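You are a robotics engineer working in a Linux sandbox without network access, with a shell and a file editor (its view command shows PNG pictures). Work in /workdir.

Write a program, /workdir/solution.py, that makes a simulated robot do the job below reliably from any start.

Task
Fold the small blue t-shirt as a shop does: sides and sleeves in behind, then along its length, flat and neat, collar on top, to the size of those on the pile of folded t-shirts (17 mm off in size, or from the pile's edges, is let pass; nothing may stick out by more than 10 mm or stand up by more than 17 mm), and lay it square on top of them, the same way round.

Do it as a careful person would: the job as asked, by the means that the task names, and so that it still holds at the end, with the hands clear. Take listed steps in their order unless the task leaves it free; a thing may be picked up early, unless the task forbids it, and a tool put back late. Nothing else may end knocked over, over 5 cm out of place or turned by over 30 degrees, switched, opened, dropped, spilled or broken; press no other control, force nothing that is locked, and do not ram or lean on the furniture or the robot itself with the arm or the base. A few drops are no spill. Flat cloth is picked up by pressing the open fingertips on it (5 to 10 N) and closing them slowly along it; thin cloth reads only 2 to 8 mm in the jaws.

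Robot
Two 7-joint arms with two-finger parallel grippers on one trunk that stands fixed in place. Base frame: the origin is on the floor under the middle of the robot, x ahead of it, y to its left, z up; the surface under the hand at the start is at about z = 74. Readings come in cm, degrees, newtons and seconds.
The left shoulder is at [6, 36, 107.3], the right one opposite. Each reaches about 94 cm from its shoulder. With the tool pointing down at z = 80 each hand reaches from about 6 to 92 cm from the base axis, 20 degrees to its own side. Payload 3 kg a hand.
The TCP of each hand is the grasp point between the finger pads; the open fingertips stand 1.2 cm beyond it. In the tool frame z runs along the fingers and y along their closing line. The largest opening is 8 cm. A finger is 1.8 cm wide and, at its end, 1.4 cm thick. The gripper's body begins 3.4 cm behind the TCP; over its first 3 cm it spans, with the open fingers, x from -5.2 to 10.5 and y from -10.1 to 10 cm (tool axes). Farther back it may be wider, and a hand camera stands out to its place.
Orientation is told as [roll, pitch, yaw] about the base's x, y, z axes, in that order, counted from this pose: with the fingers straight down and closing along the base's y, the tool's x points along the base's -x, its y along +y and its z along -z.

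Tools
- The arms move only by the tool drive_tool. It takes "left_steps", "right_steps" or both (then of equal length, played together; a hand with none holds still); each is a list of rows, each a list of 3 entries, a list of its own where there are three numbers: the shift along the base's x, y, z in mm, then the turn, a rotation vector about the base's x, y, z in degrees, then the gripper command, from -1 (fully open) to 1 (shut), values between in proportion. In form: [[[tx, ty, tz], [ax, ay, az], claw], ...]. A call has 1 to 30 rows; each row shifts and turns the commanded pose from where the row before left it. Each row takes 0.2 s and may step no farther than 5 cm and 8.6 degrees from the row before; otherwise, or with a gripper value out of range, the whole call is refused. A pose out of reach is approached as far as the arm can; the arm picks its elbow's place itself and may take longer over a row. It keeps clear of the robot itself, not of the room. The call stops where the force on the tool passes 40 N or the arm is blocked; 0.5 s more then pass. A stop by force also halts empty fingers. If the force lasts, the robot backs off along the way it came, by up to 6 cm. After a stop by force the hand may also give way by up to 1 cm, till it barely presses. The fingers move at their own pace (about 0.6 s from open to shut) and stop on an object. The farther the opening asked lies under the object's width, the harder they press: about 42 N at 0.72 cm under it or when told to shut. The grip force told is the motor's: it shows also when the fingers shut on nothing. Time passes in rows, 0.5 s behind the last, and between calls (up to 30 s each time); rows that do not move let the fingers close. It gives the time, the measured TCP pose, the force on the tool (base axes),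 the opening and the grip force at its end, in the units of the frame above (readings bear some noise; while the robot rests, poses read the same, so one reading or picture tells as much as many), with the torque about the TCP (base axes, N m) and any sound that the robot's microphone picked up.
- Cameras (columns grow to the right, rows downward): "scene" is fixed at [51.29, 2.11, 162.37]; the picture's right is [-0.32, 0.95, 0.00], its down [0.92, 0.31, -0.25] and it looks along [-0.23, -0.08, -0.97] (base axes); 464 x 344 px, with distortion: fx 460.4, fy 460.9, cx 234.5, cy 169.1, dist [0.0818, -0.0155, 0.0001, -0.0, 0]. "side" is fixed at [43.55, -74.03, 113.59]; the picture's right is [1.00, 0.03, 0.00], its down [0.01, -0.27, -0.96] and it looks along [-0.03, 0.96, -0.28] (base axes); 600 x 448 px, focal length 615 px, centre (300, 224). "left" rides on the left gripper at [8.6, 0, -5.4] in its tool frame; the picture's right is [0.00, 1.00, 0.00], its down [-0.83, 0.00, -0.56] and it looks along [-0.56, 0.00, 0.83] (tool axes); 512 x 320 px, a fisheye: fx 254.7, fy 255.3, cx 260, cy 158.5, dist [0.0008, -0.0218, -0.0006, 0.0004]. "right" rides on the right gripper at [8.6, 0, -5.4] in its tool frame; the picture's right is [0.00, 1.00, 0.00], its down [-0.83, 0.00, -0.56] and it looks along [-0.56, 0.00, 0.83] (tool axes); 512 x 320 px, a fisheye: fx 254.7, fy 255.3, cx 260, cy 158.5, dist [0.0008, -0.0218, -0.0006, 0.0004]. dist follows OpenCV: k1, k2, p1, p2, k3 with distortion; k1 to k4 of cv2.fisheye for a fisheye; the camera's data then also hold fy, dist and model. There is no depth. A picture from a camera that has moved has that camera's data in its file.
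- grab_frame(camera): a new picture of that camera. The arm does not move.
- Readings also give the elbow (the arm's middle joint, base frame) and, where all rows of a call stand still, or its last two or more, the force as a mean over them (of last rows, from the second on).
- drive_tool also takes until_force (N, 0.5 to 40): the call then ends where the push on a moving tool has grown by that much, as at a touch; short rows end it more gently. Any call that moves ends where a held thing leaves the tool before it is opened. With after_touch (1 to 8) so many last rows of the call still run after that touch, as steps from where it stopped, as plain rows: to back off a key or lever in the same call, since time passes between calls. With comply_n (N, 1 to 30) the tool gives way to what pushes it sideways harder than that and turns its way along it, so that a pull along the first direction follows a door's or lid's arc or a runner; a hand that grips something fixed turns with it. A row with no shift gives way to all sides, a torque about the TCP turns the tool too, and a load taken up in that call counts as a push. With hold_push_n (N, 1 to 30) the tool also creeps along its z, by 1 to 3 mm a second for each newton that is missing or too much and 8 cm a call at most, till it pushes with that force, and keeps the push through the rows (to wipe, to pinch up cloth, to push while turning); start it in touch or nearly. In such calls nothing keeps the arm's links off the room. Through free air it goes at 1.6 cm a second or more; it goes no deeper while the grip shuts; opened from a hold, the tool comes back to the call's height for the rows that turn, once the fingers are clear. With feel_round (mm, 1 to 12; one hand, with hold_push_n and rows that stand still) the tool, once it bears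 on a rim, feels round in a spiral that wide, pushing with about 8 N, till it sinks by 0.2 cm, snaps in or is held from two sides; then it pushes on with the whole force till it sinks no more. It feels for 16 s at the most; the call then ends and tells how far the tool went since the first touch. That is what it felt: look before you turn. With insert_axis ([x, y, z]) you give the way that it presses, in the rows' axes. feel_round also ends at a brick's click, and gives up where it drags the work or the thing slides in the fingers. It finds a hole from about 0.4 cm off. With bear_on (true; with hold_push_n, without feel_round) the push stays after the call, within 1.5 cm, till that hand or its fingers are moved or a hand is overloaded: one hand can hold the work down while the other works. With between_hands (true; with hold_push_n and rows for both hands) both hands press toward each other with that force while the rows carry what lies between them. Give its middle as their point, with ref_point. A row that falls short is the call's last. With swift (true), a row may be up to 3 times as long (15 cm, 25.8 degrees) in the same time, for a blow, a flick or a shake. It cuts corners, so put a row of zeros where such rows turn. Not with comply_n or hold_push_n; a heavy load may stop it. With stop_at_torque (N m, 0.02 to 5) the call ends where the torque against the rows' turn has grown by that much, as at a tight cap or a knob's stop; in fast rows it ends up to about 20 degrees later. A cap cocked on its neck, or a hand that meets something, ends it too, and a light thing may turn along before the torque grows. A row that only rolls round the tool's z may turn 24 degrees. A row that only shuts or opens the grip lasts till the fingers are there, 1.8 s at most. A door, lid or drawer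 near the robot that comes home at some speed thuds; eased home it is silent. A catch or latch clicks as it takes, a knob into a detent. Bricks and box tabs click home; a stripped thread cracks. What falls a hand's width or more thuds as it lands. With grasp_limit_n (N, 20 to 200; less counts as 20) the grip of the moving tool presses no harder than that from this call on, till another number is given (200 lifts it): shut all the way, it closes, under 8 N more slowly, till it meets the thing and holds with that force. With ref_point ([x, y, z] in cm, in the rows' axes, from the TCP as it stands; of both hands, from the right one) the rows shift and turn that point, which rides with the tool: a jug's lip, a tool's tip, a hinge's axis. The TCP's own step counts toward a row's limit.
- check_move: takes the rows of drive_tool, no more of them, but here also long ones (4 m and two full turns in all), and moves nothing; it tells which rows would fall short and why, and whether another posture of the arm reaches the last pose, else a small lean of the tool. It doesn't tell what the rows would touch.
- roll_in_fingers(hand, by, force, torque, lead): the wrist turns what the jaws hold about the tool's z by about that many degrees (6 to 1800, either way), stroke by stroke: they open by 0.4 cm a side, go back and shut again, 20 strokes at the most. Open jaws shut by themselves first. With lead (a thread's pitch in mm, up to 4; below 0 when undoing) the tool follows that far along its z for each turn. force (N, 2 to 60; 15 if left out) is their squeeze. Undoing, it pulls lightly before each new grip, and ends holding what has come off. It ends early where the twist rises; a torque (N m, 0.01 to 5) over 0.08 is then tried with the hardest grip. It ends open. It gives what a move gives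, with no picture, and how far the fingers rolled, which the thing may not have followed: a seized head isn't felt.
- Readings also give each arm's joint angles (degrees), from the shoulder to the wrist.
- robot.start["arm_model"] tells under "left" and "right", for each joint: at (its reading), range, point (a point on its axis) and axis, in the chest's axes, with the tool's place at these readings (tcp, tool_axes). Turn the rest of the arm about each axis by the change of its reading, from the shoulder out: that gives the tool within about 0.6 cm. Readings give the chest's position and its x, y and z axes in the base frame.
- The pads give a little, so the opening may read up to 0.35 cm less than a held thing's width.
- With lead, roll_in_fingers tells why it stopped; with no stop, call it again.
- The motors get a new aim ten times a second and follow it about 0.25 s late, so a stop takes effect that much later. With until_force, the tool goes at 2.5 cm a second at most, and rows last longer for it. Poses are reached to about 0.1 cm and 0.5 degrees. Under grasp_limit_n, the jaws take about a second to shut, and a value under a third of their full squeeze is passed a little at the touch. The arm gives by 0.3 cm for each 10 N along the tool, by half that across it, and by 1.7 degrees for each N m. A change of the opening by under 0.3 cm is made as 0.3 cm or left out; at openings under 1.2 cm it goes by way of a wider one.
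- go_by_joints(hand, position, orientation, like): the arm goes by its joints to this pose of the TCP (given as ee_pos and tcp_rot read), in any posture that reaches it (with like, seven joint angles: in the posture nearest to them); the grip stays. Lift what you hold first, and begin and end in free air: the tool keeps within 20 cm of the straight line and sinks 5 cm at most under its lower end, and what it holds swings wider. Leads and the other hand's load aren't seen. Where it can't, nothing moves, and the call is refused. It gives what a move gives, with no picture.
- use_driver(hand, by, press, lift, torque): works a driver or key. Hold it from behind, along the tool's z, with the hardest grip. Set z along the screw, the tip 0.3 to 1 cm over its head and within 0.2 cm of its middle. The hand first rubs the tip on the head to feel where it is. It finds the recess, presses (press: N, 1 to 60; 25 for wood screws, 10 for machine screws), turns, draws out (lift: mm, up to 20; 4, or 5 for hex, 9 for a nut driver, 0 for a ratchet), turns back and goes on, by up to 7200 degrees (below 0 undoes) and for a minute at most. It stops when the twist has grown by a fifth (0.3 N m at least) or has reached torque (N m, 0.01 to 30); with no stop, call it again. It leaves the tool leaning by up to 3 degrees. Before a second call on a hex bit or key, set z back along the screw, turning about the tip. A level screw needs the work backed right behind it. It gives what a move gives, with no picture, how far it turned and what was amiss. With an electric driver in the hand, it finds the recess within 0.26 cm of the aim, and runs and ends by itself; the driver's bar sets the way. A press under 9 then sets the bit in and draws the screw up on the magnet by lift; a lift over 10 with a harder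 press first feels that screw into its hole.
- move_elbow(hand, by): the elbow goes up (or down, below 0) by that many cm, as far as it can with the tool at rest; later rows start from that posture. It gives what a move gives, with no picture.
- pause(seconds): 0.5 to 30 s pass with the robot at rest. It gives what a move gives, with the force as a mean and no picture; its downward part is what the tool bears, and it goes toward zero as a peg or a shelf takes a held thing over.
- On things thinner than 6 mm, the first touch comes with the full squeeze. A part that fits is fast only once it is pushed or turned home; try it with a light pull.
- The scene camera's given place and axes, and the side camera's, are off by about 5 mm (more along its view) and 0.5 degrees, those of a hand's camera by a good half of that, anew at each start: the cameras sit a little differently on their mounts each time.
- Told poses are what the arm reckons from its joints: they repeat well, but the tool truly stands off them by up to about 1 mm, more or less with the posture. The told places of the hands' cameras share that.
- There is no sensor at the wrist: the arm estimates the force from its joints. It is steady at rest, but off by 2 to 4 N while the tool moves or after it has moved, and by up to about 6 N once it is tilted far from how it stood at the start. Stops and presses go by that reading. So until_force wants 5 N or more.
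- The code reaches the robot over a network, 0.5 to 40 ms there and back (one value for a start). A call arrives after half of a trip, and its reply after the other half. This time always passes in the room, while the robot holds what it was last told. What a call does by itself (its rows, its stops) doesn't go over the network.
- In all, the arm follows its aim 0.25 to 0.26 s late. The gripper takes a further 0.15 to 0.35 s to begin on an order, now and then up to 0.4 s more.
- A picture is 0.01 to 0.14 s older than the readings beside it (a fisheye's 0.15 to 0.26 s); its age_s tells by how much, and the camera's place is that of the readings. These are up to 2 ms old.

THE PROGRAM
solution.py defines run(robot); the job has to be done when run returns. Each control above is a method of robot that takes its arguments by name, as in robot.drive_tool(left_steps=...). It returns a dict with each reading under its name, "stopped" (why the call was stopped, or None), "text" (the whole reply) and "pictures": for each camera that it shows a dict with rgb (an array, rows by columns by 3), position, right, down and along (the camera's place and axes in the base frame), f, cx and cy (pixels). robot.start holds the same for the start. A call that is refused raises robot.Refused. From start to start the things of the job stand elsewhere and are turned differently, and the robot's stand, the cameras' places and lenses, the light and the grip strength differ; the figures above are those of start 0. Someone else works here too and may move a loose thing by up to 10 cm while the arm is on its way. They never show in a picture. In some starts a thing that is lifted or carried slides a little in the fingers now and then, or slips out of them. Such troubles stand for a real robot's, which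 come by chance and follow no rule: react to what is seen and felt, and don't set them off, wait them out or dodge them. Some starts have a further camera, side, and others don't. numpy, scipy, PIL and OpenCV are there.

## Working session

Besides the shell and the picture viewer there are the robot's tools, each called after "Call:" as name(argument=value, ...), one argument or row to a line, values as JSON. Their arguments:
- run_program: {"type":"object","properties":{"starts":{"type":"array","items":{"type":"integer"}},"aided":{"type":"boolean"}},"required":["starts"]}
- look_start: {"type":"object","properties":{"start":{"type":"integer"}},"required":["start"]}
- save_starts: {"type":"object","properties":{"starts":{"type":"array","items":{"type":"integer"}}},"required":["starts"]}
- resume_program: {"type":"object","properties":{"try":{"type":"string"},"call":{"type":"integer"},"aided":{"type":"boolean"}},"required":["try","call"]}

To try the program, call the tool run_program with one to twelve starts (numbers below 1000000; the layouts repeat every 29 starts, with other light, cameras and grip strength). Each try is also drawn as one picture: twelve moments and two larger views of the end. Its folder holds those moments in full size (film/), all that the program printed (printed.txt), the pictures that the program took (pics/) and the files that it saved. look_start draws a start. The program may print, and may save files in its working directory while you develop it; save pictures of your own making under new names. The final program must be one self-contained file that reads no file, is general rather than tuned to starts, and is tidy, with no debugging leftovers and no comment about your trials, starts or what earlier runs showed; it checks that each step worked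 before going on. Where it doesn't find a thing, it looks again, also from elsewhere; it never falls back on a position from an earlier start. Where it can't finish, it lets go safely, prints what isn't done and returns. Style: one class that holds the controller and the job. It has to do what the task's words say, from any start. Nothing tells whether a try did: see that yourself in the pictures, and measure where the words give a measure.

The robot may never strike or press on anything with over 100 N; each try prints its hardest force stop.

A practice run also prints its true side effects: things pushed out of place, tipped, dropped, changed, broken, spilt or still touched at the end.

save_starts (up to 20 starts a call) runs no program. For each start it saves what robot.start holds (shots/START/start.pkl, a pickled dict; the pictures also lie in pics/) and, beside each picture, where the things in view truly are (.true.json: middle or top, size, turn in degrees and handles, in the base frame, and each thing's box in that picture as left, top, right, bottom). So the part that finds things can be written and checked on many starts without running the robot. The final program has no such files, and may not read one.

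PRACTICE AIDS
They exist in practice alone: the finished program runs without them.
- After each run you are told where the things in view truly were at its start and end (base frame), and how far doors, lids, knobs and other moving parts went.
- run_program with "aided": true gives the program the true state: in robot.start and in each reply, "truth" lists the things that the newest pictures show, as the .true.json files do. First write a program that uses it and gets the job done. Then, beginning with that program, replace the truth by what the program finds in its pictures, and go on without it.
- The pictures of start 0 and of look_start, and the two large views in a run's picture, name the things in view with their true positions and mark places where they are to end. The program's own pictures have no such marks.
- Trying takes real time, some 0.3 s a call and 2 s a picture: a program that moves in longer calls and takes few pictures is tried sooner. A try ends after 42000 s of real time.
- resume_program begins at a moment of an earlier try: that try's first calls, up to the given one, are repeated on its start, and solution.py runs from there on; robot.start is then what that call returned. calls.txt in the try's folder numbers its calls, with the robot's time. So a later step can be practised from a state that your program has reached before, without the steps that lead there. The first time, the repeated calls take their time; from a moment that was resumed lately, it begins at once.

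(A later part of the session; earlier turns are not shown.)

```bash
cd /workdir && wc -l src.py && sed -n 1,330p src.py
```

```text
871 src.py
"""Fold a t-shirt as a shop does and lay it on the pile of folded ones.

The shirt lies face down. Both hands fold each side in, then the collar half over the
hem half, which brings the front to the top. The packet is turned round on the table,
and the right hand draws it up onto the pile by a corner of its fold.

Lengths are in cm and angles in degrees. A frame is (x, y, heading) on the table; its own
coordinates are (along, across), with "along" pointing toward the collar. A pose is
(x, y, z, yaw, lean toward x, lean toward y, opening).
"""
from contextlib import suppress

import cv2
import numpy as np
from scipy.interpolate import CubicHermiteSpline
from scipy.ndimage import map_coordinates
from scipy.optimize import least_squares
from scipy.spatial.transform import Rotation


class ShirtFolder:
    HANDS = ("left", "right")
    SIDE = {"left": 1, "right": -1}
    OTHER = {"left": "right", "right": "left"}
    SHOULDER = {"left": np.array([6.0, 36.0, 107.3]), "right": np.array([6.0, -36.0, 107.3])}
    WRIST_RANGE = (24.0, 69.0)
    FINGERTIP = 1.2
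    TRIES = 4

    # Half of the shirt's outline, from the middle of the hem to the middle of the neck.
    HALF_OUTLINE = np.array([(0, 0), (0, 16.65), (26.2, 16.65), (24.8, 20.45), (33.8, 26.05),
                             (39.35, 16.75), (40.85, 13.45), (43.3, 7.2), (44.9, 5.45),
                             (43.5, 2.8), (43.15, 0)])
    LENGTH = 44.9

    # The top view that all pictures are mapped to.
    CELL = 0.2
    GRID_X = np.arange(8, 116, CELL, dtype=np.float32)
    GRID_Y = np.arange(-85, 75, CELL, dtype=np.float32)

    # Side fold grips: along, across, skew of the closing line, bite, allowance for the fold's roundness.
    SLEEVE = (34.0, 25.9, 10, 3.3, 1.15)
    HEM = (1.8, 16.65, 0, 3.0, 0.3)
    # Length fold grips, on the shoulders: across, bite.
    COLLAR = (7.5, 4.6)
    # A packet drawn by its corner trails like a cart whose axle is this far behind the grip.
    TRAIL = 18.0
    # The corner is carried this high over the pile, so that the packet does not shove the top shirt.
    PULL_HEIGHT = 10.0
    # What the job lets pass in size and place.
    TOLERANCE = 1.7

    class Trouble(Exception):
        """The job cannot be finished."""

    class Mishap(Trouble):
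        """A step went wrong and may be tried again."""

    def __init__(self, robot):
        self.robot = robot
        self.state = robot.start
        self.table = 74.0
        self.rise = 4.0
        self.shirt = self.pile = self.packet = None
        self.length = self.width = self.size = self.front = None
        self.folded = set()
        self.bare = np.zeros((len(self.GRID_X), len(self.GRID_Y)), bool)
        self.camera_shift = {hand: self.camera_offset(hand) for hand in self.HANDS}
        self.aim = {hand: np.array([0, 0, 0, 0, 0, 0, self.state[hand + "_opening"]], float) for hand in self.HANDS}
        self.sent = {}
        for hand in self.HANDS:
            self.resync(hand)

    # ------------------------------------------------------------------ geometry

    @staticmethod
    def heading(angle):
        return np.array([np.cos(np.radians(angle)), np.sin(np.radians(angle))])

    @staticmethod
    def bearing(vector):
        return np.degrees(np.arctan2(vector[1], vector[0]))

    def to_base(self, frame, local):
        c, s = self.heading(frame[2])
        return np.asarray(local) @ np.array([[c, s], [-s, c]]) + frame[:2]

    def to_local(self, frame, points):
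        c, s = self.heading(frame[2])
        return (np.asarray(points)[..., :2] - frame[:2]) @ np.array([[c, -s], [s, c]])

    def moved(self, frame, along, across, turn=0):
        return np.append(self.to_base(frame, (along, across)), frame[2] + turn)

    @staticmethod
    def trace(corners):
        return np.vstack([np.linspace(a, b, 12) for a, b in zip(corners, corners[1:])])

    def rectangle(self, margin=0.0):
        corners = np.array([(1, 1), (1, -1), (-1, -1), (-1, 1), (1, 1)])
        return self.trace(corners * (self.length / 2 + margin, self.width / 2 + margin))

    def clearance(self, frame, outline):
        """The least distance of an outline from the pile."""
        local = np.abs(self.to_local(self.pile, self.to_base(frame, outline))) - (self.length / 2, self.width / 2)
        return np.linalg.norm(np.maximum(local, 0), axis=1).min()

    def floor_at(self, point):
        """The height above the table of what a shirt would lie on at a point."""
        over_pile = self.length is not None and self.clearance(np.append(point, 0), np.zeros((1, 2))) == 0
        return self.rise if over_pile else 0.0

    @staticmethod
    def alike(frame, other):
        return np.linalg.norm((frame - other)[:2]) < 1.5 and abs(frame[2] - other[2]) < 5

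    def span(self, hand, frame, along, across):
        """The level distance of a point of the frame from a shoulder."""
        return np.linalg.norm(self.to_base(frame, (along, across)) - self.SHOULDER[hand][:2])

    # -------------------------------------------------------------------- motion

    def pose(self, point, height, yaw, opening, lean=(0, 0)):
        """The fingertips this high above a point of the table."""
        return np.array([*point, self.table + self.FINGERTIP + height, yaw, *lean, opening], float)

    @staticmethod
    def changed(pose, shift=(0, 0), up=0.0, opening=None):
        return np.array([*(pose[:2] + shift), pose[2] + up, *pose[3:6], pose[6] if opening is None else opening])

    @staticmethod
    def attitude(yaw, lean):
        return Rotation.from_rotvec((lean[1], -lean[0], 0), degrees=True) * Rotation.from_euler("z", yaw, degrees=True)

    def stretch(self, hand, pose):
        """The distance of the wrist from the shoulder."""
        outward = self.heading(self.bearing(pose[:2] - self.SHOULDER[hand][:2]))
        wrist = pose[:3] + self.attitude(pose[3], pose[4:6]).apply((0, 0, 20.7)) - 8.8 * np.append(outward, 0)
        return np.linalg.norm(wrist - self.SHOULDER[hand])

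    def command(self, hand, pose):
        """The TCP's place and attitude for a pose; the hand leans where the arm would be too straight or too bent."""
        stretch, (least, most) = self.stretch(hand, pose), self.WRIST_RANGE
        outward, ahead = self.heading(self.bearing(pose[:2] - self.SHOULDER[hand][:2])), self.heading(pose[3])
        share = outward @ ahead
        extra = (ahead * np.clip(3.6 * max(stretch - most, 0) * share / (share ** 2 + 0.08), -15, 15)
                 - outward * np.clip(3 * (least - stretch), 0, 15))
        cosine, sine = self.heading(np.linalg.norm(extra))
        return pose[:3] + (0, 0, 0.9 * sine + self.FINGERTIP * (cosine - 1)), self.attitude(pose[3], pose[4:6] + extra)

    def place_of(self, hand):
        return np.array(self.state[hand + "_ee_pos"], float)

    def resync(self, hand):
        """Take the measured pose as the commanded one."""
        attitude = Rotation.from_euler("xyz", self.state[hand + "_tcp_rot"], degrees=True)
        down = attitude.apply((0, 0, -1))
        lean = self.heading(self.bearing(down)) * np.degrees(np.arccos(min(-down[2], 1)))
        turn = (self.attitude(self.aim[hand][3], lean).inv() * attitude).as_rotvec(degrees=True)[2]
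        self.aim[hand] = np.array([*self.place_of(hand), self.aim[hand][3] + turn, *lean, self.aim[hand][6]])
        self.sent[hand] = (self.place_of(hand), attitude)

    def rows_through(self, hand, poses):
        """Rows from the commanded pose through these; a turn too large for one row is made up in the next."""
        rows = []
        for pose in poses:
            (place, attitude), (last_place, last_attitude) = self.command(hand, pose), self.sent[hand]
            turn = (attitude * last_attitude.inv()).as_rotvec(degrees=True)
            turn *= 8.5 / max(np.linalg.norm(turn), 8.5)
            rows.append([(10 * (place - last_place)).tolist(), turn.tolist(), float(np.clip(1 - pose[6] / 4, -1, 1))])
            self.sent[hand] = (place, Rotation.from_rotvec(turn, degrees=True) * last_attitude)
        self.aim[hand] = poses[-1]
        return rows

    def fits_rows(self, hand, poses):
        commands = [self.command(hand, pose) for pose in poses]
        return all(np.linalg.norm(b[0] - a[0]) < 4.6 and (b[1] * a[1].inv()).magnitude() < np.radians(8)
                   for a, b in zip(commands, commands[1:]))

    def plan(self, paths):
        """One pose a row for each hand, so that the hands pass their waypoints together."""
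        steps = {hand: [self.aim[hand]] for hand in paths}
        for waypoints in zip(*paths.values()):
            ends = dict(zip(paths, waypoints))
            count = int(max(np.abs((end - steps[hand][-1])[:4] / (4.6, 4.6, 4.6, 8)).max() for hand, end in ends.items())) + 1
            while not all(self.fits_rows(hand, np.linspace(steps[hand][-1], end, count + 1)) for hand, end in ends.items()):
                count += 1
            for hand, end in ends.items():
                steps[hand].extend(np.linspace(steps[hand][-1], end, count + 1)[1:])
        return {hand: np.array(poses[1:]) for hand, poses in steps.items()}

    def drive(self, steps, **options):
        """One call of the robot; gives the reason if the hands did not get to its end."""
        self.state = self.robot.drive_tool(**{hand + "_steps": self.rows_through(hand, poses) for hand, poses in steps.items()}, **options)
        stopped = self.state["stopped"]
        if not stopped and any(np.linalg.norm(self.sent[hand][0] - self.place_of(hand)) > 1.5 for hand in steps):
            stopped = "a hand fell short"
        if stopped:
            for hand in steps:
                self.resync(hand)
        return stopped

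    def move(self, **paths):
        """Drive one hand or both through their waypoints; after a stop that is no bump, go on in shorter calls."""
        for batch in (30, 4, 4):
            steps = self.plan(paths)
            for first in range(0, len(next(iter(steps.values()))), batch):
                part = {hand: poses[first:first + batch] for hand, poses in steps.items()}
                stopped = self.drive(part)
                if stopped:
                    break
            if not stopped:
                return
            if "force" in stopped:
                break
            reached = np.argmin(sum(np.linalg.norm((poses - self.aim[hand])[:, :4], axis=1) for hand, poses in part.items()))
            paths = {hand: poses[first + reached:] for hand, poses in steps.items()}
            for hand in paths:
                self.raise_elbow(hand)
        raise self.Mishap(stopped)

    def travel(self, **goals):
        """Go to new poses above the things on the table; two hands pass each other on their own sides."""
        middle = np.mean([(self.aim[hand][1], goal[1]) for hand, goal in goals.items()])
        paths = {}
        for hand, goal in goals.items():
            ways = np.array([self.aim[hand], goal])
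            ways[:, 2] = np.maximum(ways[:, 2], self.table + 10)
            ways[:, 0] = np.maximum(ways[:, 0], 38)
            if len(goals) == 2:
                ways[:, 1] += self.SIDE[hand] * np.maximum(16 - self.SIDE[hand] * (ways[:, 1] - middle), 0)
            paths[hand] = [*ways, goal]
        self.move(**paths)
        for hand in goals:
            self.raise_elbow(hand)

    def raise_elbow(self, hand):
        """Bring an elbow that has drifted sideways back above the line from shoulder to hand."""
        line = np.append(self.SHOULDER[hand][:2], self.bearing(self.place_of(hand) - self.SHOULDER[hand]))
        along, across = self.to_local(line, self.state[hand + "_elbow"])
        if abs(across) > 9 and along > 5:
            self.state = self.robot.move_elbow(hand=hand, by=10)

    def feel(self, hand, point, expected):
        """The height of the surface at a point, by touch."""
        above = self.pose(point, expected - self.table + 2.5, self.aim[hand][3], 4.0)
        self.travel(**{hand: above})
        for rows in (12, 25):
            self.drive({hand: [self.aim[hand]] * rows}, hold_push_n=6)
            if self.state[hand + "_contact_force"][2] > 3:
                break
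        else:
            raise self.Trouble("no surface is felt")
        height = self.place_of(hand)[2] - self.FINGERTIP
        self.resync(hand)
        self.move(**{hand: [self.changed(self.aim[hand], up=8)]})
        self.resync(hand)
        return height

    def let_down(self):
        """Set down whatever the hands hold, open them and lift them clear."""
        for hand in self.HANDS:
            pose = self.aim[hand]
            if pose[6] == 0 and self.holds(hand):
                self.move(**{hand: [self.changed(pose, up=min(self.table + self.floor_at(pose[:2]) + 4 - pose[2], 0))]})
            if self.aim[hand][2] < self.table + 14 or pose[6] == 0:
                self.release([hand])

    # -------------------------------------------------------------------- vision

    def camera_offset(self, hand):
        """How far a hand's camera sits to the right of its told place, from the open fingers' mirror line."""
        picture = self.state["pictures"][hand]
        grey = cv2.GaussianBlur(picture["rgb"].min(axis=2).astype(np.float32), (0, 0), 1.0)
        slope = cv2.Sobel(np.log(grey + 20), cv2.CV_32F, 1, 0)[235:280]
        told = float(self.project(picture, *self.place_of(hand))[0])
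        arms, doubled = np.arange(85, 135), round(2 * told) + np.arange(-40, 41)
        scores = [-(slope[:, k // 2 - arms] * slope[:, k - k // 2 + arms]).sum() for k in doubled]
        return 0.048 * (told - doubled[np.argmax(scores)] / 2)

    def corrected(self, camera, picture):
        shift = self.camera_shift.get(camera, 0.0)
        return {**picture, "position": np.array(picture["position"]) + shift * np.array(picture["right"])}

    def look(self, *cameras):
        return [self.corrected(camera, self.robot.grab_frame(camera=camera)["pictures"][camera]) for camera in cameras]

    def viewpoint(self, hand, frame, floor, distance):
        """The pose within reach from which a hand's camera looks most steeply down on a frame's origin."""
        for lean in range(-12, 16, 3):
            pose = self.pose(frame[:2], floor - self.FINGERTIP, frame[2], 4.0, lean * self.heading(frame[2]))
            pose[:3] += self.attitude(pose[3], pose[4:6]).apply((8.6 - 0.48 * distance, 0, 0.88 * distance - 5.4))
            if self.stretch(hand, pose) < self.WRIST_RANGE[1]:
                break
        return pose

    @staticmethod
    def project(picture, x, y, z):
        """Pixel coordinates of base-frame points; -1 where the camera cannot see them."""
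        offset = [v - np.float32(p) for v, p in zip((x, y, z), picture["position"])]
        a, b, depth = (sum(v * np.float32(c) for v, c in zip(offset, picture[axis]))
                       for axis in ("right", "down", "along"))
        k = [float(v) for v in picture.get("dist", np.zeros(5))]
        if picture.get("model") == "fisheye":
            radius = np.hypot(a, b) + 1e-6
            angle = np.arctan2(radius, depth)
            t = angle * angle
            scale = angle * (1 + t * (k[0] + t * (k[1] + t * (k[2] + t * k[3])))) / radius
            seen = angle < 1.0
        else:
            front = np.maximum(depth, 1)
            t = np.minimum((a * a + b * b) / (front * front), 1)
            scale = (1 + t * (k[0] + t * (k[1] + t * k[4]))) / front
            seen = (depth > 1) & (t < 0.8)
        column = picture["f"] * a * scale + picture["cx"]
        row = picture.get("fy", picture["f"]) * b * scale + picture["cy"]
        return np.where(seen, column, -1).astype(np.float32), row.astype(np.float32)

    def top_view(self, picture, colour, height):
        """Two masks on a plane at that height above the table: what has the colour, and the table round it."""
        r, g, b = cv2.split(cv2.GaussianBlur(picture["rgb"].astype(np.float32), (0, 0), 0.7))
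        total = r + g + b + 15
        cool, red = (b - r) / total, (r - 2 * g + b) / total - 0.09
        around = cool < -0.1
        if colour == "blue":
            sure = (cool > 0.12) & (b > 1.1 * g)
            score = np.where(cv2.dilate(sure.astype(np.uint8), np.ones((5, 5))) > 0, cool, np.minimum(cool, -0.02))
        elif colour == "red":
            score, around = red, around & (red < -0.05)
        else:
```

```bash
cd /workdir && sed -n 330,620p src.py
```

```text
        else:
            warm = (r - g) / total
            score = np.minimum(warm - 0.65 * np.percentile(np.append(warm[around & (red < -0.05)], 0.1), 70), -0.1 - cool)
        maps = self.project(picture, self.GRID_X[:, None], self.GRID_Y[None, :], np.float32(self.table + height))
        found = cv2.remap(score.astype(np.float32), *maps, cv2.INTER_LINEAR, borderValue=-1) > 0
        found = cv2.morphologyEx(found.astype(np.uint8), cv2.MORPH_OPEN, cv2.getStructuringElement(cv2.MORPH_CROSS, (3, 3)))
        return found > 0, cv2.remap(around.astype(np.uint8), *maps, cv2.INTER_NEAREST) > 0

    def map_table(self, pictures):
        """Add what the pictures show of the table top."""
        for picture in pictures:
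            seen = self.top_view(picture, "wood", 0)[0] | self.top_view(picture, "blue", 0)[0]
            self.bare |= cv2.morphologyEx(seen.astype(np.uint8), cv2.MORPH_OPEN, np.ones((9, 9))) > 0

    def on_table(self, points):
        cells = (points - (self.GRID_X[0], self.GRID_Y[0])) / self.CELL
        return map_coordinates(self.bare.view(np.uint8), cells.T, order=0) > 0

    def cells(self, mask):
        return np.column_stack([self.GRID_X[rows], self.GRID_Y[columns]]).astype(float)

    def edge_points(self, view):
        """Points where the cloth borders on the table or the pile, and not on a finger."""
        cloth, around = (mask.astype(np.uint8) for mask in view)
        rim = cv2.morphologyEx(cloth, cv2.MORPH_GRADIENT, cv2.getStructuringElement(cv2.MORPH_CROSS, (3, 3)))
        return self.cells((rim > 0) & (cv2.dilate(around, np.ones((7, 7), np.uint8)) > 0))

    def shirt_views(self, pictures):
        return [self.top_view(picture, "blue", 0.2 + 0.15 * len(self.folded)) for picture in pictures]

    def shape(self):
        """Signed distances from the shirt's outline as far as it is folded, on a 1 mm grid."""
        outline = np.vstack([self.HALF_OUTLINE, self.HALF_OUTLINE[::-1] * (1, -1)])
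        mask = np.zeros((1000, 1000), np.uint8)
        cv2.fillPoly(mask, [np.round((outline[:, ::-1] * 10 + (500, 200)) * 16).astype(np.int32)], 1, shift=4)
        for hand in self.folded:
            mask[:, self.SIDE[hand] * (np.arange(1000) - 500) > self.width * 5] = 0
        return (cv2.distanceTransform(1 - mask, cv2.DIST_L2, 5) - cv2.distanceTransform(mask, cv2.DIST_L2, 5)) / 10

    @staticmethod
    def outside(shape, local):
        return map_coordinates(shape, (local * 10 + (200, 500)).T, order=1, mode="nearest")

    def search(self, views):
        """The frame in which the shirt best covers the cloth that the views show."""
        shape = self.shape()
        score = np.clip(sum(cloth.astype(np.float32) - around for cloth, around in views), -1, 1)
        score = cv2.copyMakeBorder(score[::5, ::5], 36, 36, 36, 36, cv2.BORDER_CONSTANT, value=0)
        offsets = np.stack(np.meshgrid(np.arange(-36, 37), np.arange(-36, 37), indexing="ij"), -1).reshape(-1, 2)
        best = (150, None)
        for angle in range(-90, 91, 5):
            local = self.to_local(np.array([0, 0, angle]), offsets) + (self.LENGTH / 2, 0)
            stamp = (self.outside(shape, local) < 0).astype(np.float32).reshape(73, 73)
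            _, value, _, (column, row) = cv2.minMaxLoc(cv2.matchTemplate(score, stamp, cv2.TM_CCORR))
            if value > best[0]:
                best = (value, self.moved(np.array([self.GRID_X[0] + row, self.GRID_Y[0] + column, angle]), -self.LENGTH / 2, 0))
        return best[1]

    def fit(self, points, frame):
        """Refine the shirt's frame on edge points; also gives the share of them that lie on its outline."""
        if len(points) < 100:
            return frame, 0.0
        shape, points = self.shape(), points[::max(1, len(points) // 800)]
        for scale in (1.5, 0.3):
            frame = least_squares(lambda f: self.outside(shape, self.to_local(f, points)), frame, loss="cauchy",
                                  f_scale=scale, max_nfev=25).x
        return frame, float(np.mean(np.abs(self.outside(shape, self.to_local(frame, points))) < 1.4))

    def nudge(self, points, site):
        """The shirt's frame, shifted so that it fits best round one site."""
        shape = self.shape()
        points = points[np.linalg.norm(points - site, axis=1) < 8]
        points = points[np.abs(self.outside(shape, self.to_local(self.shirt, points))) < 2]
        if len(points) < 40:
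            return self.shirt
        shift = least_squares(lambda d: np.append(self.outside(shape, self.to_local(self.shirt, points - d)), d), (0.01, 0.01),
                              loss="cauchy", f_scale=0.3, diff_step=0.1).x
        return self.shirt + np.append(shift, 0)

    @staticmethod
    def line(along, across):
        """Robust straight line across = offset + slope * along."""
        return least_squares(lambda p: p[0] + p[1] * along - across, (np.median(across), 0), loss="cauchy", f_scale=0.2).x

    def square_up(self, points, frame, start, end):
        """Centre a frame between the two folded sides; gives it with the width at both ends."""
        local = self.to_local(frame, points)
        local = local[(local[:, 0] > start + 2) & (local[:, 0] < end - 4) & (np.abs(local[:, 1]) > 5) & (np.abs(local[:, 1]) < 14)]
        sides = [local[local[:, 1] * side > 0] for side in (1, -1)]
        if min(len(side) for side in sides) < 30:
            raise self.Mishap("the folded sides are not seen")
        left, right = (self.line(*side.T) for side in sides)
        offset, slope = (left + right) / 2
        return self.moved(frame, 0, offset, np.degrees(np.arctan(slope))), [(left - right) @ (1, along) for along in (start, end)]

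    def contour(self, picture, colour, height):
        """The outer border of the largest patch of that colour."""
        cloth = cv2.morphologyEx(self.top_view(picture, colour, height)[0].astype(np.uint8), cv2.MORPH_CLOSE, np.ones((7, 7)))
        border = max(cv2.findContours(cloth, cv2.RETR_EXTERNAL, cv2.CHAIN_APPROX_NONE)[0], key=cv2.contourArea, default=None)
        if border is None or cv2.contourArea(border) * self.CELL ** 2 < 100:
            return None
        return np.column_stack([self.GRID_X[border[:, 0, 1]], self.GRID_Y[border[:, 0, 0]]]).astype(float)

    def box(self, points, heading):
        """Frame (middle, heading of the collar) and size (length, width) of a folded shirt."""
        middle, _, angle = cv2.minAreaRect(points.astype(np.float32))
        frame = np.array([*middle, angle + 90 * round((heading - angle) / 90)])
        frame, widths = self.square_up(points, frame, -10.5, 11.5)
        along, across = self.to_local(frame, points).T
        fold = np.median(along[(np.abs(across) < 6) & (along < 0)])
        collar = np.mean([along[(across * side > 0) & (along > 0)].max() for side in (1, -1)])
        return self.moved(frame, (fold + collar) / 2, 0), np.array([collar - fold, np.mean(widths)]) + self.CELL

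    def collar_heading(self, points):
        """The heading of a folded shirt's end with the neck opening."""
        middle, size, angle = cv2.minAreaRect(points.astype(np.float32))
        frame = np.array([*middle, angle + (90 if size[0] < size[1] else 0)])
        along, across = self.to_local(frame, points).T
        centre, horns = along[np.abs(across) < 1.5], along[np.abs(np.abs(across) - 5) < 1.5]
        if min(len(centre), len(horns)) == 0:
            return 0.0
        turned = horns.max() - centre.max() < centre.min() - horns.min()
        return (frame[2] + 180 * turned + 100) % 360 - 100

    # ------------------------------------------------------------------- finding

    def look_round(self):
        """Pictures of the whole table, first from the fixed cameras and then from each hand in three places."""
        yield self.look(*(camera for camera in self.robot.start["pictures"]))
        for x, y in ((55, 18), (50, 45), (72, 25)):
            self.travel(**{hand: self.viewpoint(hand, np.array([x, y * side, 0.0]), 0, 42) for hand, side in self.SIDE.items()})
            yield self.look(*self.HANDS)

    def locate_shirt(self, views=None):
        """Find the shirt anywhere on the table."""
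        views = views or []
        for pictures in self.look_round():
            views += self.shirt_views(pictures)
            self.shirt = self.search(views)
            if self.shirt is not None:
                return
        raise self.Trouble("the blue shirt is not seen")

    def view_shirt(self, far):
        """Views of the shirt from above by both hands, and its edge points in them."""
        self.travel(**{hand: self.viewpoint(hand, self.moved(self.shirt, 31 if hand == far else 16, 16 * side), 0, 36)
                       for hand, side in self.SIDE.items()})
        pictures = self.look(*self.HANDS)
        self.map_table(pictures)
        views = self.shirt_views(pictures)
        return views, np.vstack([self.edge_points(view) for view in views])

    def inspect_shirt(self, far):
        """Measure the shirt's frame, searching for it anew if it is not where it was."""
        for _ in range(self.TRIES):
            views, points = self.view_shirt(far)
            frame, match = self.fit(points, self.shirt)
            if match > 0.7:
                self.shirt = frame
                return
            self.locate_shirt(views)
        raise self.Trouble("the shirt does not lie in the expected shape")

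    def measure_folded(self, frame, colour, floor):
        """Frame and size of a folded shirt near a frame, from above by the right hand; also gives the picture."""
        for _ in range(self.TRIES):
            facing = frame - (0, 0, 180 * round(frame[2] / 180))
            self.travel(right=self.viewpoint("right", facing, floor + 1, 33))
            picture, = self.look("right")
            self.map_table([picture])
            points = self.contour(picture, colour, floor + 1)
            middle = self.sighting(colour, floor + 1) if points is None else cv2.minAreaRect(points.astype(np.float32))[0]
            if points is None or np.linalg.norm(middle - frame[:2]) > 4:
                frame = np.append(middle, frame[2])
                continue
            found, size = self.box(points, frame[2])
            if colour == "red" or size[1] > size[0] + 1:
                found, size = self.box(points, self.collar_heading(points))
            return found, size, picture
        raise self.Trouble(f"the folded {colour} shirt cannot be measured")

    def sighting(self, colour, height):
        """Roughly where a folded shirt lies."""
        for pictures in self.look_round():
            borders = [border for border in (self.contour(picture, colour, height) for picture in pictures) if border is not None]
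            if borders:
                return np.median([border.mean(axis=0) for border in borders], axis=0)
        raise self.Trouble(f"the folded {colour} shirt is not seen")

    def measure_pile(self):
        """Gives the pile's size; its rounded rim makes it look about a centimetre smaller than it is."""
        self.pile, size, _ = self.measure_folded(self.pile, "red", self.rise - 2)
        return size + 1.05

    def measure_packet(self):
        self.packet, self.size, picture = self.measure_folded(self.packet, "blue", self.floor_at(self.packet[:2]))
        return picture

    def beyond_packet(self, points):
        """How far points lie outside the packet's rectangle."""
        return (np.abs(self.to_local(self.packet, points)) - self.size / 2).max(axis=1)

    # --------------------------------------------------------------------- cloth

    def slide(self, frame, goals, sites, height):
        """Press open fingertips on the cloth at each hand's site and slide it through the goal frames."""
        def at(where, hand, above):
            along, across, yaw = sites[hand]
            return self.pose(self.to_base(where, (along, across)), height + above, where[2] + yaw, 8.0)

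        self.travel(**{hand: at(frame, hand, 7) for hand in sites})
        path = []
        for begin, end in zip([frame] + goals, goals):
            count = int(max(np.linalg.norm((end - begin)[:2]) / 3, abs(end[2] - begin[2]) / 7.5)) + 1
            path += list(np.linspace(begin, end, count + 1)[1:])
        self.move(**{hand: [at(frame, hand, above) for above in (2.5, 1.2, 0.6, 0.3, 0.1, 0, 0)]
                     + [at(where, hand, 0) for where in path] + [at(path[-1], hand, above) for above in (0, 3.5, 8)] for hand in sites})

    def edge_grip(self, point, outward, bite, yaw):
        """The pose for pinching an edge: the outer finger, a little the lower one, comes down just beside it."""
        return self.pose(point + self.heading(outward) * (0.35 - bite / 2), 0, yaw, bite, -3 * self.heading(outward))

    def pinch(self, grips, height):
        """Press the open fingertips down and sweep the edge in against the inner finger."""
        self.move(**{hand: [self.changed(grip, up=height + above) for above in (5, 2.3, 1.2, 0.7, 0.4, 0.2, 0)]
                     for hand, grip in grips.items()})
        paths = {}
        for hand, grip in grips.items():
            bite, inward = grip[6], self.heading(self.bearing(grip[4:6]))
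            paths[hand] = [self.changed(grip, inward * share * bite / 2, height, opening)
                           for share, opening in ((0.1, 0.75 * bite), (0.4, 0.5 * bite), (0.7, 1.1), (1, 1.1), (1, 0))]
        self.move(**paths)

    def holds(self, hand):
        return self.state[hand + "_opening"] > 0.12

    def release(self, hands):
        self.move(**{hand: [self.changed(self.aim[hand], up=up, opening=3.0) for up in (0.4, 0.6, 1, 3, 9)] for hand in hands})

    def grasp(self, sight, hands, height):
        """Pinch where sight() gives grips for the free hands; a hand that misses looks and tries again, a little lower."""
        free = list(hands)
        for attempt in range(self.TRIES):
            grips = sight(free)
            self.pinch({hand: grips[hand] for hand in free}, height - 0.07 * attempt)
            free = [hand for hand in hands if not self.holds(hand)]
            if not free:
                return
            self.release(free)
        raise self.Mishap("the cloth cannot be pinched")

    def turn_over(self, axis, creases, heights, twists):
        """Swing the held edge over the crease in half an ellipse; if it slips out on the way up, lay it back."""
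        paths = {hand: [] for hand in self.HANDS}
        for hand in self.HANDS:
            local = self.to_local(self.shirt, self.aim[hand])
            radius = local[axis] - creases[hand]
            for share in np.linspace(0, 1, 15):
                local[axis] = creases[hand] + radius * np.cos(np.pi * share)
                height = 0.88 * abs(radius) * np.sin(np.pi * share) + 0.3 + (heights[hand] - 0.3) * share
                paths[hand].append(self.pose(self.to_base(self.shirt, local), height, self.aim[hand][3] + twists[hand] * share, 0))
        self.move(**{hand: path[1:8] for hand, path in paths.items()})
        if not all(self.holds(hand) for hand in self.HANDS):
            self.move(**{hand: path[6::-1] for hand, path in paths.items()})
            self.let_go({hand: self.bearing(path[0] - path[-1]) for hand, path in paths.items()})
            raise self.Mishap("the cloth slipped out")
        self.move(**{hand: path[8:] for hand, path in paths.items()})

    def let_go(self, onward, sweep=4.2):
        """Open with the rear finger at rest, tip the held edge over with it, and rise."""
        steps = [(0.5, 0, 1.5), *((ahead, 0, 3) for ahead in np.arange(1.3, sweep - 0.5, 0.95)),
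                 (sweep, 0.3, 3), (sweep + 0.6, 3, 3), (sweep - 1.5, 7, 3)]
        self.move(**{hand: [self.changed(self.aim[hand], ahead * self.heading(angle), up, opening) for ahead, up, opening in steps]
                     for hand, angle in onward.items()})

    # ------------------------------------------------------------------- folding

    def survey(self):
        """Find the shirt and the pile, and feel the heights of the table and the pile."""
        self.map_table([self.corrected(hand, self.robot.start["pictures"][hand]) for hand in self.HANDS])
        self.locate_shirt()
        self.pile = np.append(self.sighting("red", self.rise), 0)
        self.inspect_shirt("right")
        self.measure_pile()
        top = self.feel("right", self.pile[:2], self.table + self.rise)
        self.table = self.feel("left", self.to_base(self.shirt, (20, 8)), self.table) - 0.3
        self.rise = top - self.table
        self.length, self.width = self.measure_pile()
        self.inspect_shirt("right")
        self.front = min(self.to_base(self.shirt, [(0, 16.6), (0, -16.6)])[:, 0].min(), self.to_base(self.pile, self.rectangle())[:, 0].min())
```

```bash
cd /workdir && sed -n 620,900p src.py
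```

```text
        self.front = min(self.to_base(self.shirt, [(0, 16.6), (0, -16.6)])[:, 0].min(), self.to_base(self.pile, self.rectangle())[:, 0].min())

    def better_place(self, outline, strain):
        """A frame near the shirt's that is easier to reach and off the pile and the table's front edge, if there is one."""
        def effort(move):
            return 11 + np.linalg.norm(move * (1, 1, 0.5))

        pivot, gap = self.moved(self.shirt, self.LENGTH / 2, 0), self.clearance(self.shirt, outline)
        least, best = 8 * strain(self.shirt) + (60 if gap < 2.5 else 0), None
        moves = np.stack(np.meshgrid(np.arange(-15, 16, 1.5), np.arange(-24, 25, 1.5), np.arange(-24, 25, 4)), -1).reshape(-1, 3)
        for move in sorted(moves, key=effort):
            if effort(move) > least:
                break
            goal = self.moved(pivot + move, -self.LENGTH / 2, 0)
            cost = effort(move) + 8 * strain(goal)
            if (cost < least and self.to_base(goal, outline)[:, 0].min() > self.front - 0.5 and self.clearance(goal, outline) > 3.2
                    and self.clearance((self.shirt + goal) / 2, outline) > min(gap, 3) - 0.3):
                least, best = cost, goal
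        return best

    def make_room(self):
        """Slide the flat shirt, if need be, to where both hands can fold it."""
        def strain(frame):
            return sum(max(self.span(hand, frame, 34, -7 * side) - 79.5, 0) + max(31 - self.span(hand, frame, 2, 2 * side), 0)
                       for hand, side in self.SIDE.items())

        outline = self.trace(np.vstack([self.HALF_OUTLINE[1:7], self.HALF_OUTLINE[6:0:-1] * (1, -1)]))
        for allowed in (0.5, 1.5, 1.5):
            goal = self.better_place(outline, strain)
            if goal is None or (strain(self.shirt) < allowed and self.clearance(self.shirt, outline) > 2):
                return
            lead = "left" if self.to_local(self.shirt, self.to_base(goal, (22, 0)))[1] > 0 else "right"
            side = self.SIDE[lead]
            self.slide(self.shirt, [goal], {lead: (32.5, 17.5 * side, 0), self.OTHER[lead]: (5, 9.5 * side, 0)}, 0.1)
            self.shirt = goal
            self.inspect_shirt("right")

    def fold_side(self, far):
        """Fold in the side of the hand `far`, which takes the sleeve while the other takes the hem."""
        side, near = self.SIDE[far], self.OTHER[far]
        sites = {far: self.SLEEVE, near: self.HEM}

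        def grip(hand, frame):
            along, across, skew, bite, _ = sites[hand]
            return self.edge_grip(self.to_base(frame, (along, side * across)), frame[2] + side * (90 - skew), bite, frame[2] - side * skew)

        def sight(hands):
            self.move(**{hand: [self.changed(grip(hand, self.shirt), up=10)] for hand in hands})
            seen = {hand: self.edge_points(view) for hand, view in zip(hands, self.shirt_views(self.look(*hands)))}
            if len(hands) == 2:
                points = np.vstack(list(seen.values()))
                frame, match = self.fit(points[self.to_local(self.shirt, points)[:, 1] * side > -5], self.shirt)
                if match < 0.7 or np.linalg.norm((frame - self.shirt)[:2]) > 2.5:
                    raise self.Mishap("the shirt is not where it was")
                self.shirt = frame
            return {hand: grip(hand, self.nudge(seen[hand], grip(hand, self.shirt)[:2])) for hand in hands}

        if not self.folded:
            self.make_room()
        self.grasp(sight, self.HANDS, -0.1)
        skew = self.SLEEVE[2]
        self.turn_over(1, {hand: side * (self.width / 2 + site[4]) for hand, site in sites.items()},
                       {far: 1.8 if self.folded else 1.4, near: 1.1}, {far: 2 * side * skew, near: 0})
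        self.let_go({far: self.shirt[2] - side * (90 - skew), near: self.shirt[2] - side * 90})

    def side_is_in(self, hand):
        """Whether that side lies folded in, with nothing sticking out."""
        points = self.view_shirt("left")[1]
        self.folded.add(hand)
        frame, match = self.fit(points, self.shirt)
        beyond = self.outside(self.shape(), self.to_local(frame, points))
        if match > 0.7 and np.percentile(beyond[beyond < 18], 98) < 2.6:
            self.shirt = frame
            return True
        self.folded.remove(hand)
        self.inspect_shirt(hand)
        return False

    def fold_length(self):
        """Take the shoulders and lay the collar half on the hem half."""
        across, bite = self.COLLAR

        def strain(frame):
            return max(27.5 - frame[0], 0) + sum(max(self.span(hand, frame, 41.2, across * side) - 76, 0)
                                                 + max(32.5 - self.span(hand, frame, 0, across * side), 0)
                                                 for hand, side in self.SIDE.items())

        def sight(hands):
            if len(hands) == 2:
                self.travel(**{hand: self.pose(self.to_base(self.shirt, (30, 15 * side)), 20, self.shirt[2] - 90 * side, bite)
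                               for hand, side in self.SIDE.items()})
                points = np.vstack([self.edge_points(view) for view in self.shirt_views(self.look(*hands))])
                frame, match = self.fit(points, self.shirt)
                if match < 0.65 or np.linalg.norm((frame - self.shirt)[:2]) > 3.5:
                    raise self.Mishap("the shirt is not where it was")
                self.shirt = self.square_up(points, frame, 0, self.LENGTH)[0]
            edge = np.interp(across - 0.9, *self.HALF_OUTLINE[8:4:-1, ::-1].T)
            return {hand: self.edge_grip(self.to_base(self.shirt, (edge, side * across)), self.shirt[2], bite, self.shirt[2] - 90 * side)
                    for hand, side in self.SIDE.items()}

        goal = self.better_place(self.rectangle() * (self.LENGTH / self.length, 1) + (self.LENGTH / 2, 0), strain)
        if goal is not None:
            self.slide(self.shirt, [goal], {"left": (33, 0, 0), "right": (9, 0, 0)}, 0.45)
            self.shirt = goal
        self.grasp(sight, self.HANDS, 0.1)
        self.turn_over(0, *(dict.fromkeys(self.HANDS, value) for value in (self.LENGTH - self.length - 0.3, 1.5, 0)))
        self.packet = self.moved(self.shirt, self.LENGTH - 1.5 * self.length - 1, 0, 180)
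        self.let_go(dict.fromkeys(self.HANDS, self.shirt[2] + 180))

    def length_is_folded(self):
        """Whether the shirt is a packet of about the pile's size."""
        if self.packet is None:
            self.inspect_shirt("left")
            return False
        self.travel(left=self.pose((60, np.clip(self.packet[1] + 33, 28, 42)), 26, 0, 4.0),
                    right=self.viewpoint("right", self.packet - (0, 0, 180), 1, 33))
        self.measure_packet()
        if np.abs(self.size - (self.length, self.width)).max() > 2 * self.TOLERANCE:
            raise self.Trouble("the folded shirt measures %.1f by %.1f cm" % tuple(self.size))
        return True

    # ------------------------------------------------------------------ stacking

    def staging_place(self):
        """Where the packet has to lie for being drawn onto the pile: on its diagonal, or curving in from its side."""
        axle = (self.TRAIL - 10.5) * self.heading(40)
        for bend in range(0, 61, 5):
            for distance in np.arange(20, 45, 0.5):
                rear = np.append(self.to_base(self.pile, axle + distance * self.heading(40 + bend / 2)), self.pile[2] + bend)
                frame = self.moved(rear, *-axle)
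                if self.clearance(frame, self.rectangle()) > 3:
                    break
            outline = self.to_base(frame, self.rectangle(3))
            beside_pile = np.all(np.abs(self.to_local(self.pile, outline)) < (self.length / 2 + 8, self.width / 2 + 8), axis=1)
            if np.all(self.on_table(outline) | beside_pile) and self.span("right", frame, -3, 0) < 81:
                return frame
        raise self.Trouble("there is no room beside the pile")

    def slide_packet(self, goal):
        """Turn the packet round in the open and slide it to the goal, pressing harder if it stays behind."""
        height = 0.7
        for _ in range(self.TRIES + 1):
            if self.alike(self.packet, goal):
                return
            site, way = -3 if self.span("right", goal, 0, 0) > 78 else 0, [goal]
            if abs(goal[2] - self.packet[2]) > 30:
                middle = self.packet + (max(0, self.front + 16 - self.packet[0]), 0, 0)
                while self.clearance(middle, np.zeros((1, 2))) < 18:
                    middle += (0, 1, 0)
                site, way = 0, [middle, np.append(middle[:2], goal[2] + 0.02 * (goal[2] - middle[2]))]
            self.slide(self.packet, way, {"right": (site, 0, 0)}, height)
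            self.packet = way[-1]
            self.measure_packet()
            if not self.alike(self.packet, way[-1]):
                height = max(height - 0.15, 0.3)
        raise self.Trouble("the folded shirt does not slide to the pile")

    def take_corner(self):
        """Pinch the right corner of the packet's fold, along its diagonal."""
        corner = self.to_base(self.packet, 0.4 - self.size / 2)
        grip, floor = self.edge_grip(corner, self.packet[2] + 220, 4.2, self.packet[2] - 50), self.floor_at(corner)

        def sight(hands):
            self.travel(right=self.changed(grip, up=floor + 11))
            points = self.contour(self.look("right")[0], "blue", floor + 1)
            near = [] if points is None else points[np.linalg.norm(points - corner, axis=1) < 6]
            if len(near) < 20 or np.percentile(np.abs(self.beyond_packet(near)), 70) > 1.8:
                raise self.Mishap("the folded shirt is not where it was")
            return {"right": grip}

        self.grasp(sight, ["right"], floor + 0.55)

    def draw_onto_pile(self):
        """Draw the packet up by the held corner, steering so that it ends square on the pile."""
        held = self.to_local(self.packet, self.aim["right"]) + self.TRAIL * self.heading(40)
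        # The pinch gathers cloth that spreads back once it is let go.
        ends = [self.to_base(self.packet, held), self.to_base(self.pile, held - 0.8 * self.heading(45))]
        distance = np.linalg.norm(ends[1] - ends[0])
        courses = [frame[2] + 220 for frame in (self.packet, self.pile)]
        axle = CubicHermiteSpline((0, 1), ends, [distance * self.heading(course) for course in courses])
        begin, path = self.floor_at(self.aim["right"][:2]) + 2, []
        for share in (0, 0.02, 0.05, *np.linspace(0.1, 1, 13)):
            height = min(begin + 110 * share, self.rise + self.PULL_HEIGHT, self.rise + 1.2 + 0.7 * distance * (1 - share))
            course = np.interp(share, (0, 1), courses)
            if distance > self.TRAIL:
                course = (self.bearing(axle(share, 1)) - self.pile[2]) % 360 + self.pile[2]
            path.append(self.pose(axle(share) + self.TRAIL * self.heading(course), height, course - 270, 0))
        self.packet = self.pile.copy()
        self.move(right=path)
        self.let_go({"right": courses[1]}, 3.0)

    def lay_on_pile(self):
        """Bring the packet beside the pile and draw it up; one that lies short of its place is drawn on."""
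        if self.clearance(self.packet, self.rectangle()) > 0.5:
            self.measure_pile()
            planned = self.pile
            self.slide_packet(self.staging_place())
            self.measure_pile()
            if not self.alike(self.pile, planned):
                raise self.Mishap("the pile is not where it was")
        elif self.to_local(self.pile, self.packet).min() < -1:
            raise self.Trouble("the folded shirt lies %.1f cm off the pile" % np.linalg.norm((self.packet - self.pile)[:2]))
        self.take_corner()
        self.draw_onto_pile()

    def lies_on_pile(self):
        """Whether the packet lies square on the pile; red that shows beyond the pile's place means that it has shifted."""
        picture = self.measure_packet()
        red = self.to_local(self.pile, self.cells(self.top_view(picture, "red", self.rise - 1)[0]))
        beyond = red - np.clip(red, *np.outer((-0.5, 0.5), (self.length - 1, self.width - 1)))
        distance = np.linalg.norm(beyond, axis=1)
        beyond = beyond[(distance > 1) & (distance < 10)]
        if len(beyond) * self.CELL ** 2 > 8:
            self.pile = self.moved(self.pile, *np.percentile(beyond, (2, 98), axis=0).clip([[-10], [0]], [[0], [10]]).sum(axis=0))
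        return np.abs(self.to_local(self.pile, self.packet)).max() + 0.1 * abs(self.packet[2] - self.pile[2]) < self.TOLERANCE

    # ----------------------------------------------------------------------- job

    def carry_out(self, step, worked):
        """Do a step, and do it again for as long as the check says that it has not worked."""
        for _ in range(self.TRIES):
            try:
                step()
            except self.Mishap as mishap:
                print("Looking again:", mishap)
                self.let_down()
            if worked():
                return
        raise self.Trouble("it went wrong each time")

    def run(self):
        steps = [("finding the shirt and the pile", self.survey, lambda: self.front is not None),
                 ("folding the right side in", lambda: self.fold_side("right"), lambda: self.side_is_in("right")),
                 ("folding the left side in", lambda: self.fold_side("left"), lambda: self.side_is_in("left")),
                 ("folding the shirt along its length", self.fold_length, self.length_is_folded),
                 ("laying it square on the pile", self.lay_on_pile, self.lies_on_pile)]
        try:
            while steps:
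                self.carry_out(*steps[0][1:])
                steps.pop(0)
            print("The shirt lies on the pile, folded to %.1f by %.1f cm; the pile measures %.1f by %.1f cm."
                  % (*self.size, self.length, self.width))
        except (self.Trouble, self.robot.Refused) as trouble:
            print(f"Not done: {', '.join(step[0] for step in steps)} ({trouble}).")
            for hand in self.HANDS:
                self.resync(hand)
            with suppress(self.Trouble, self.robot.Refused):
                self.let_down()


def run(robot):
    ShirtFolder(robot).run()
```

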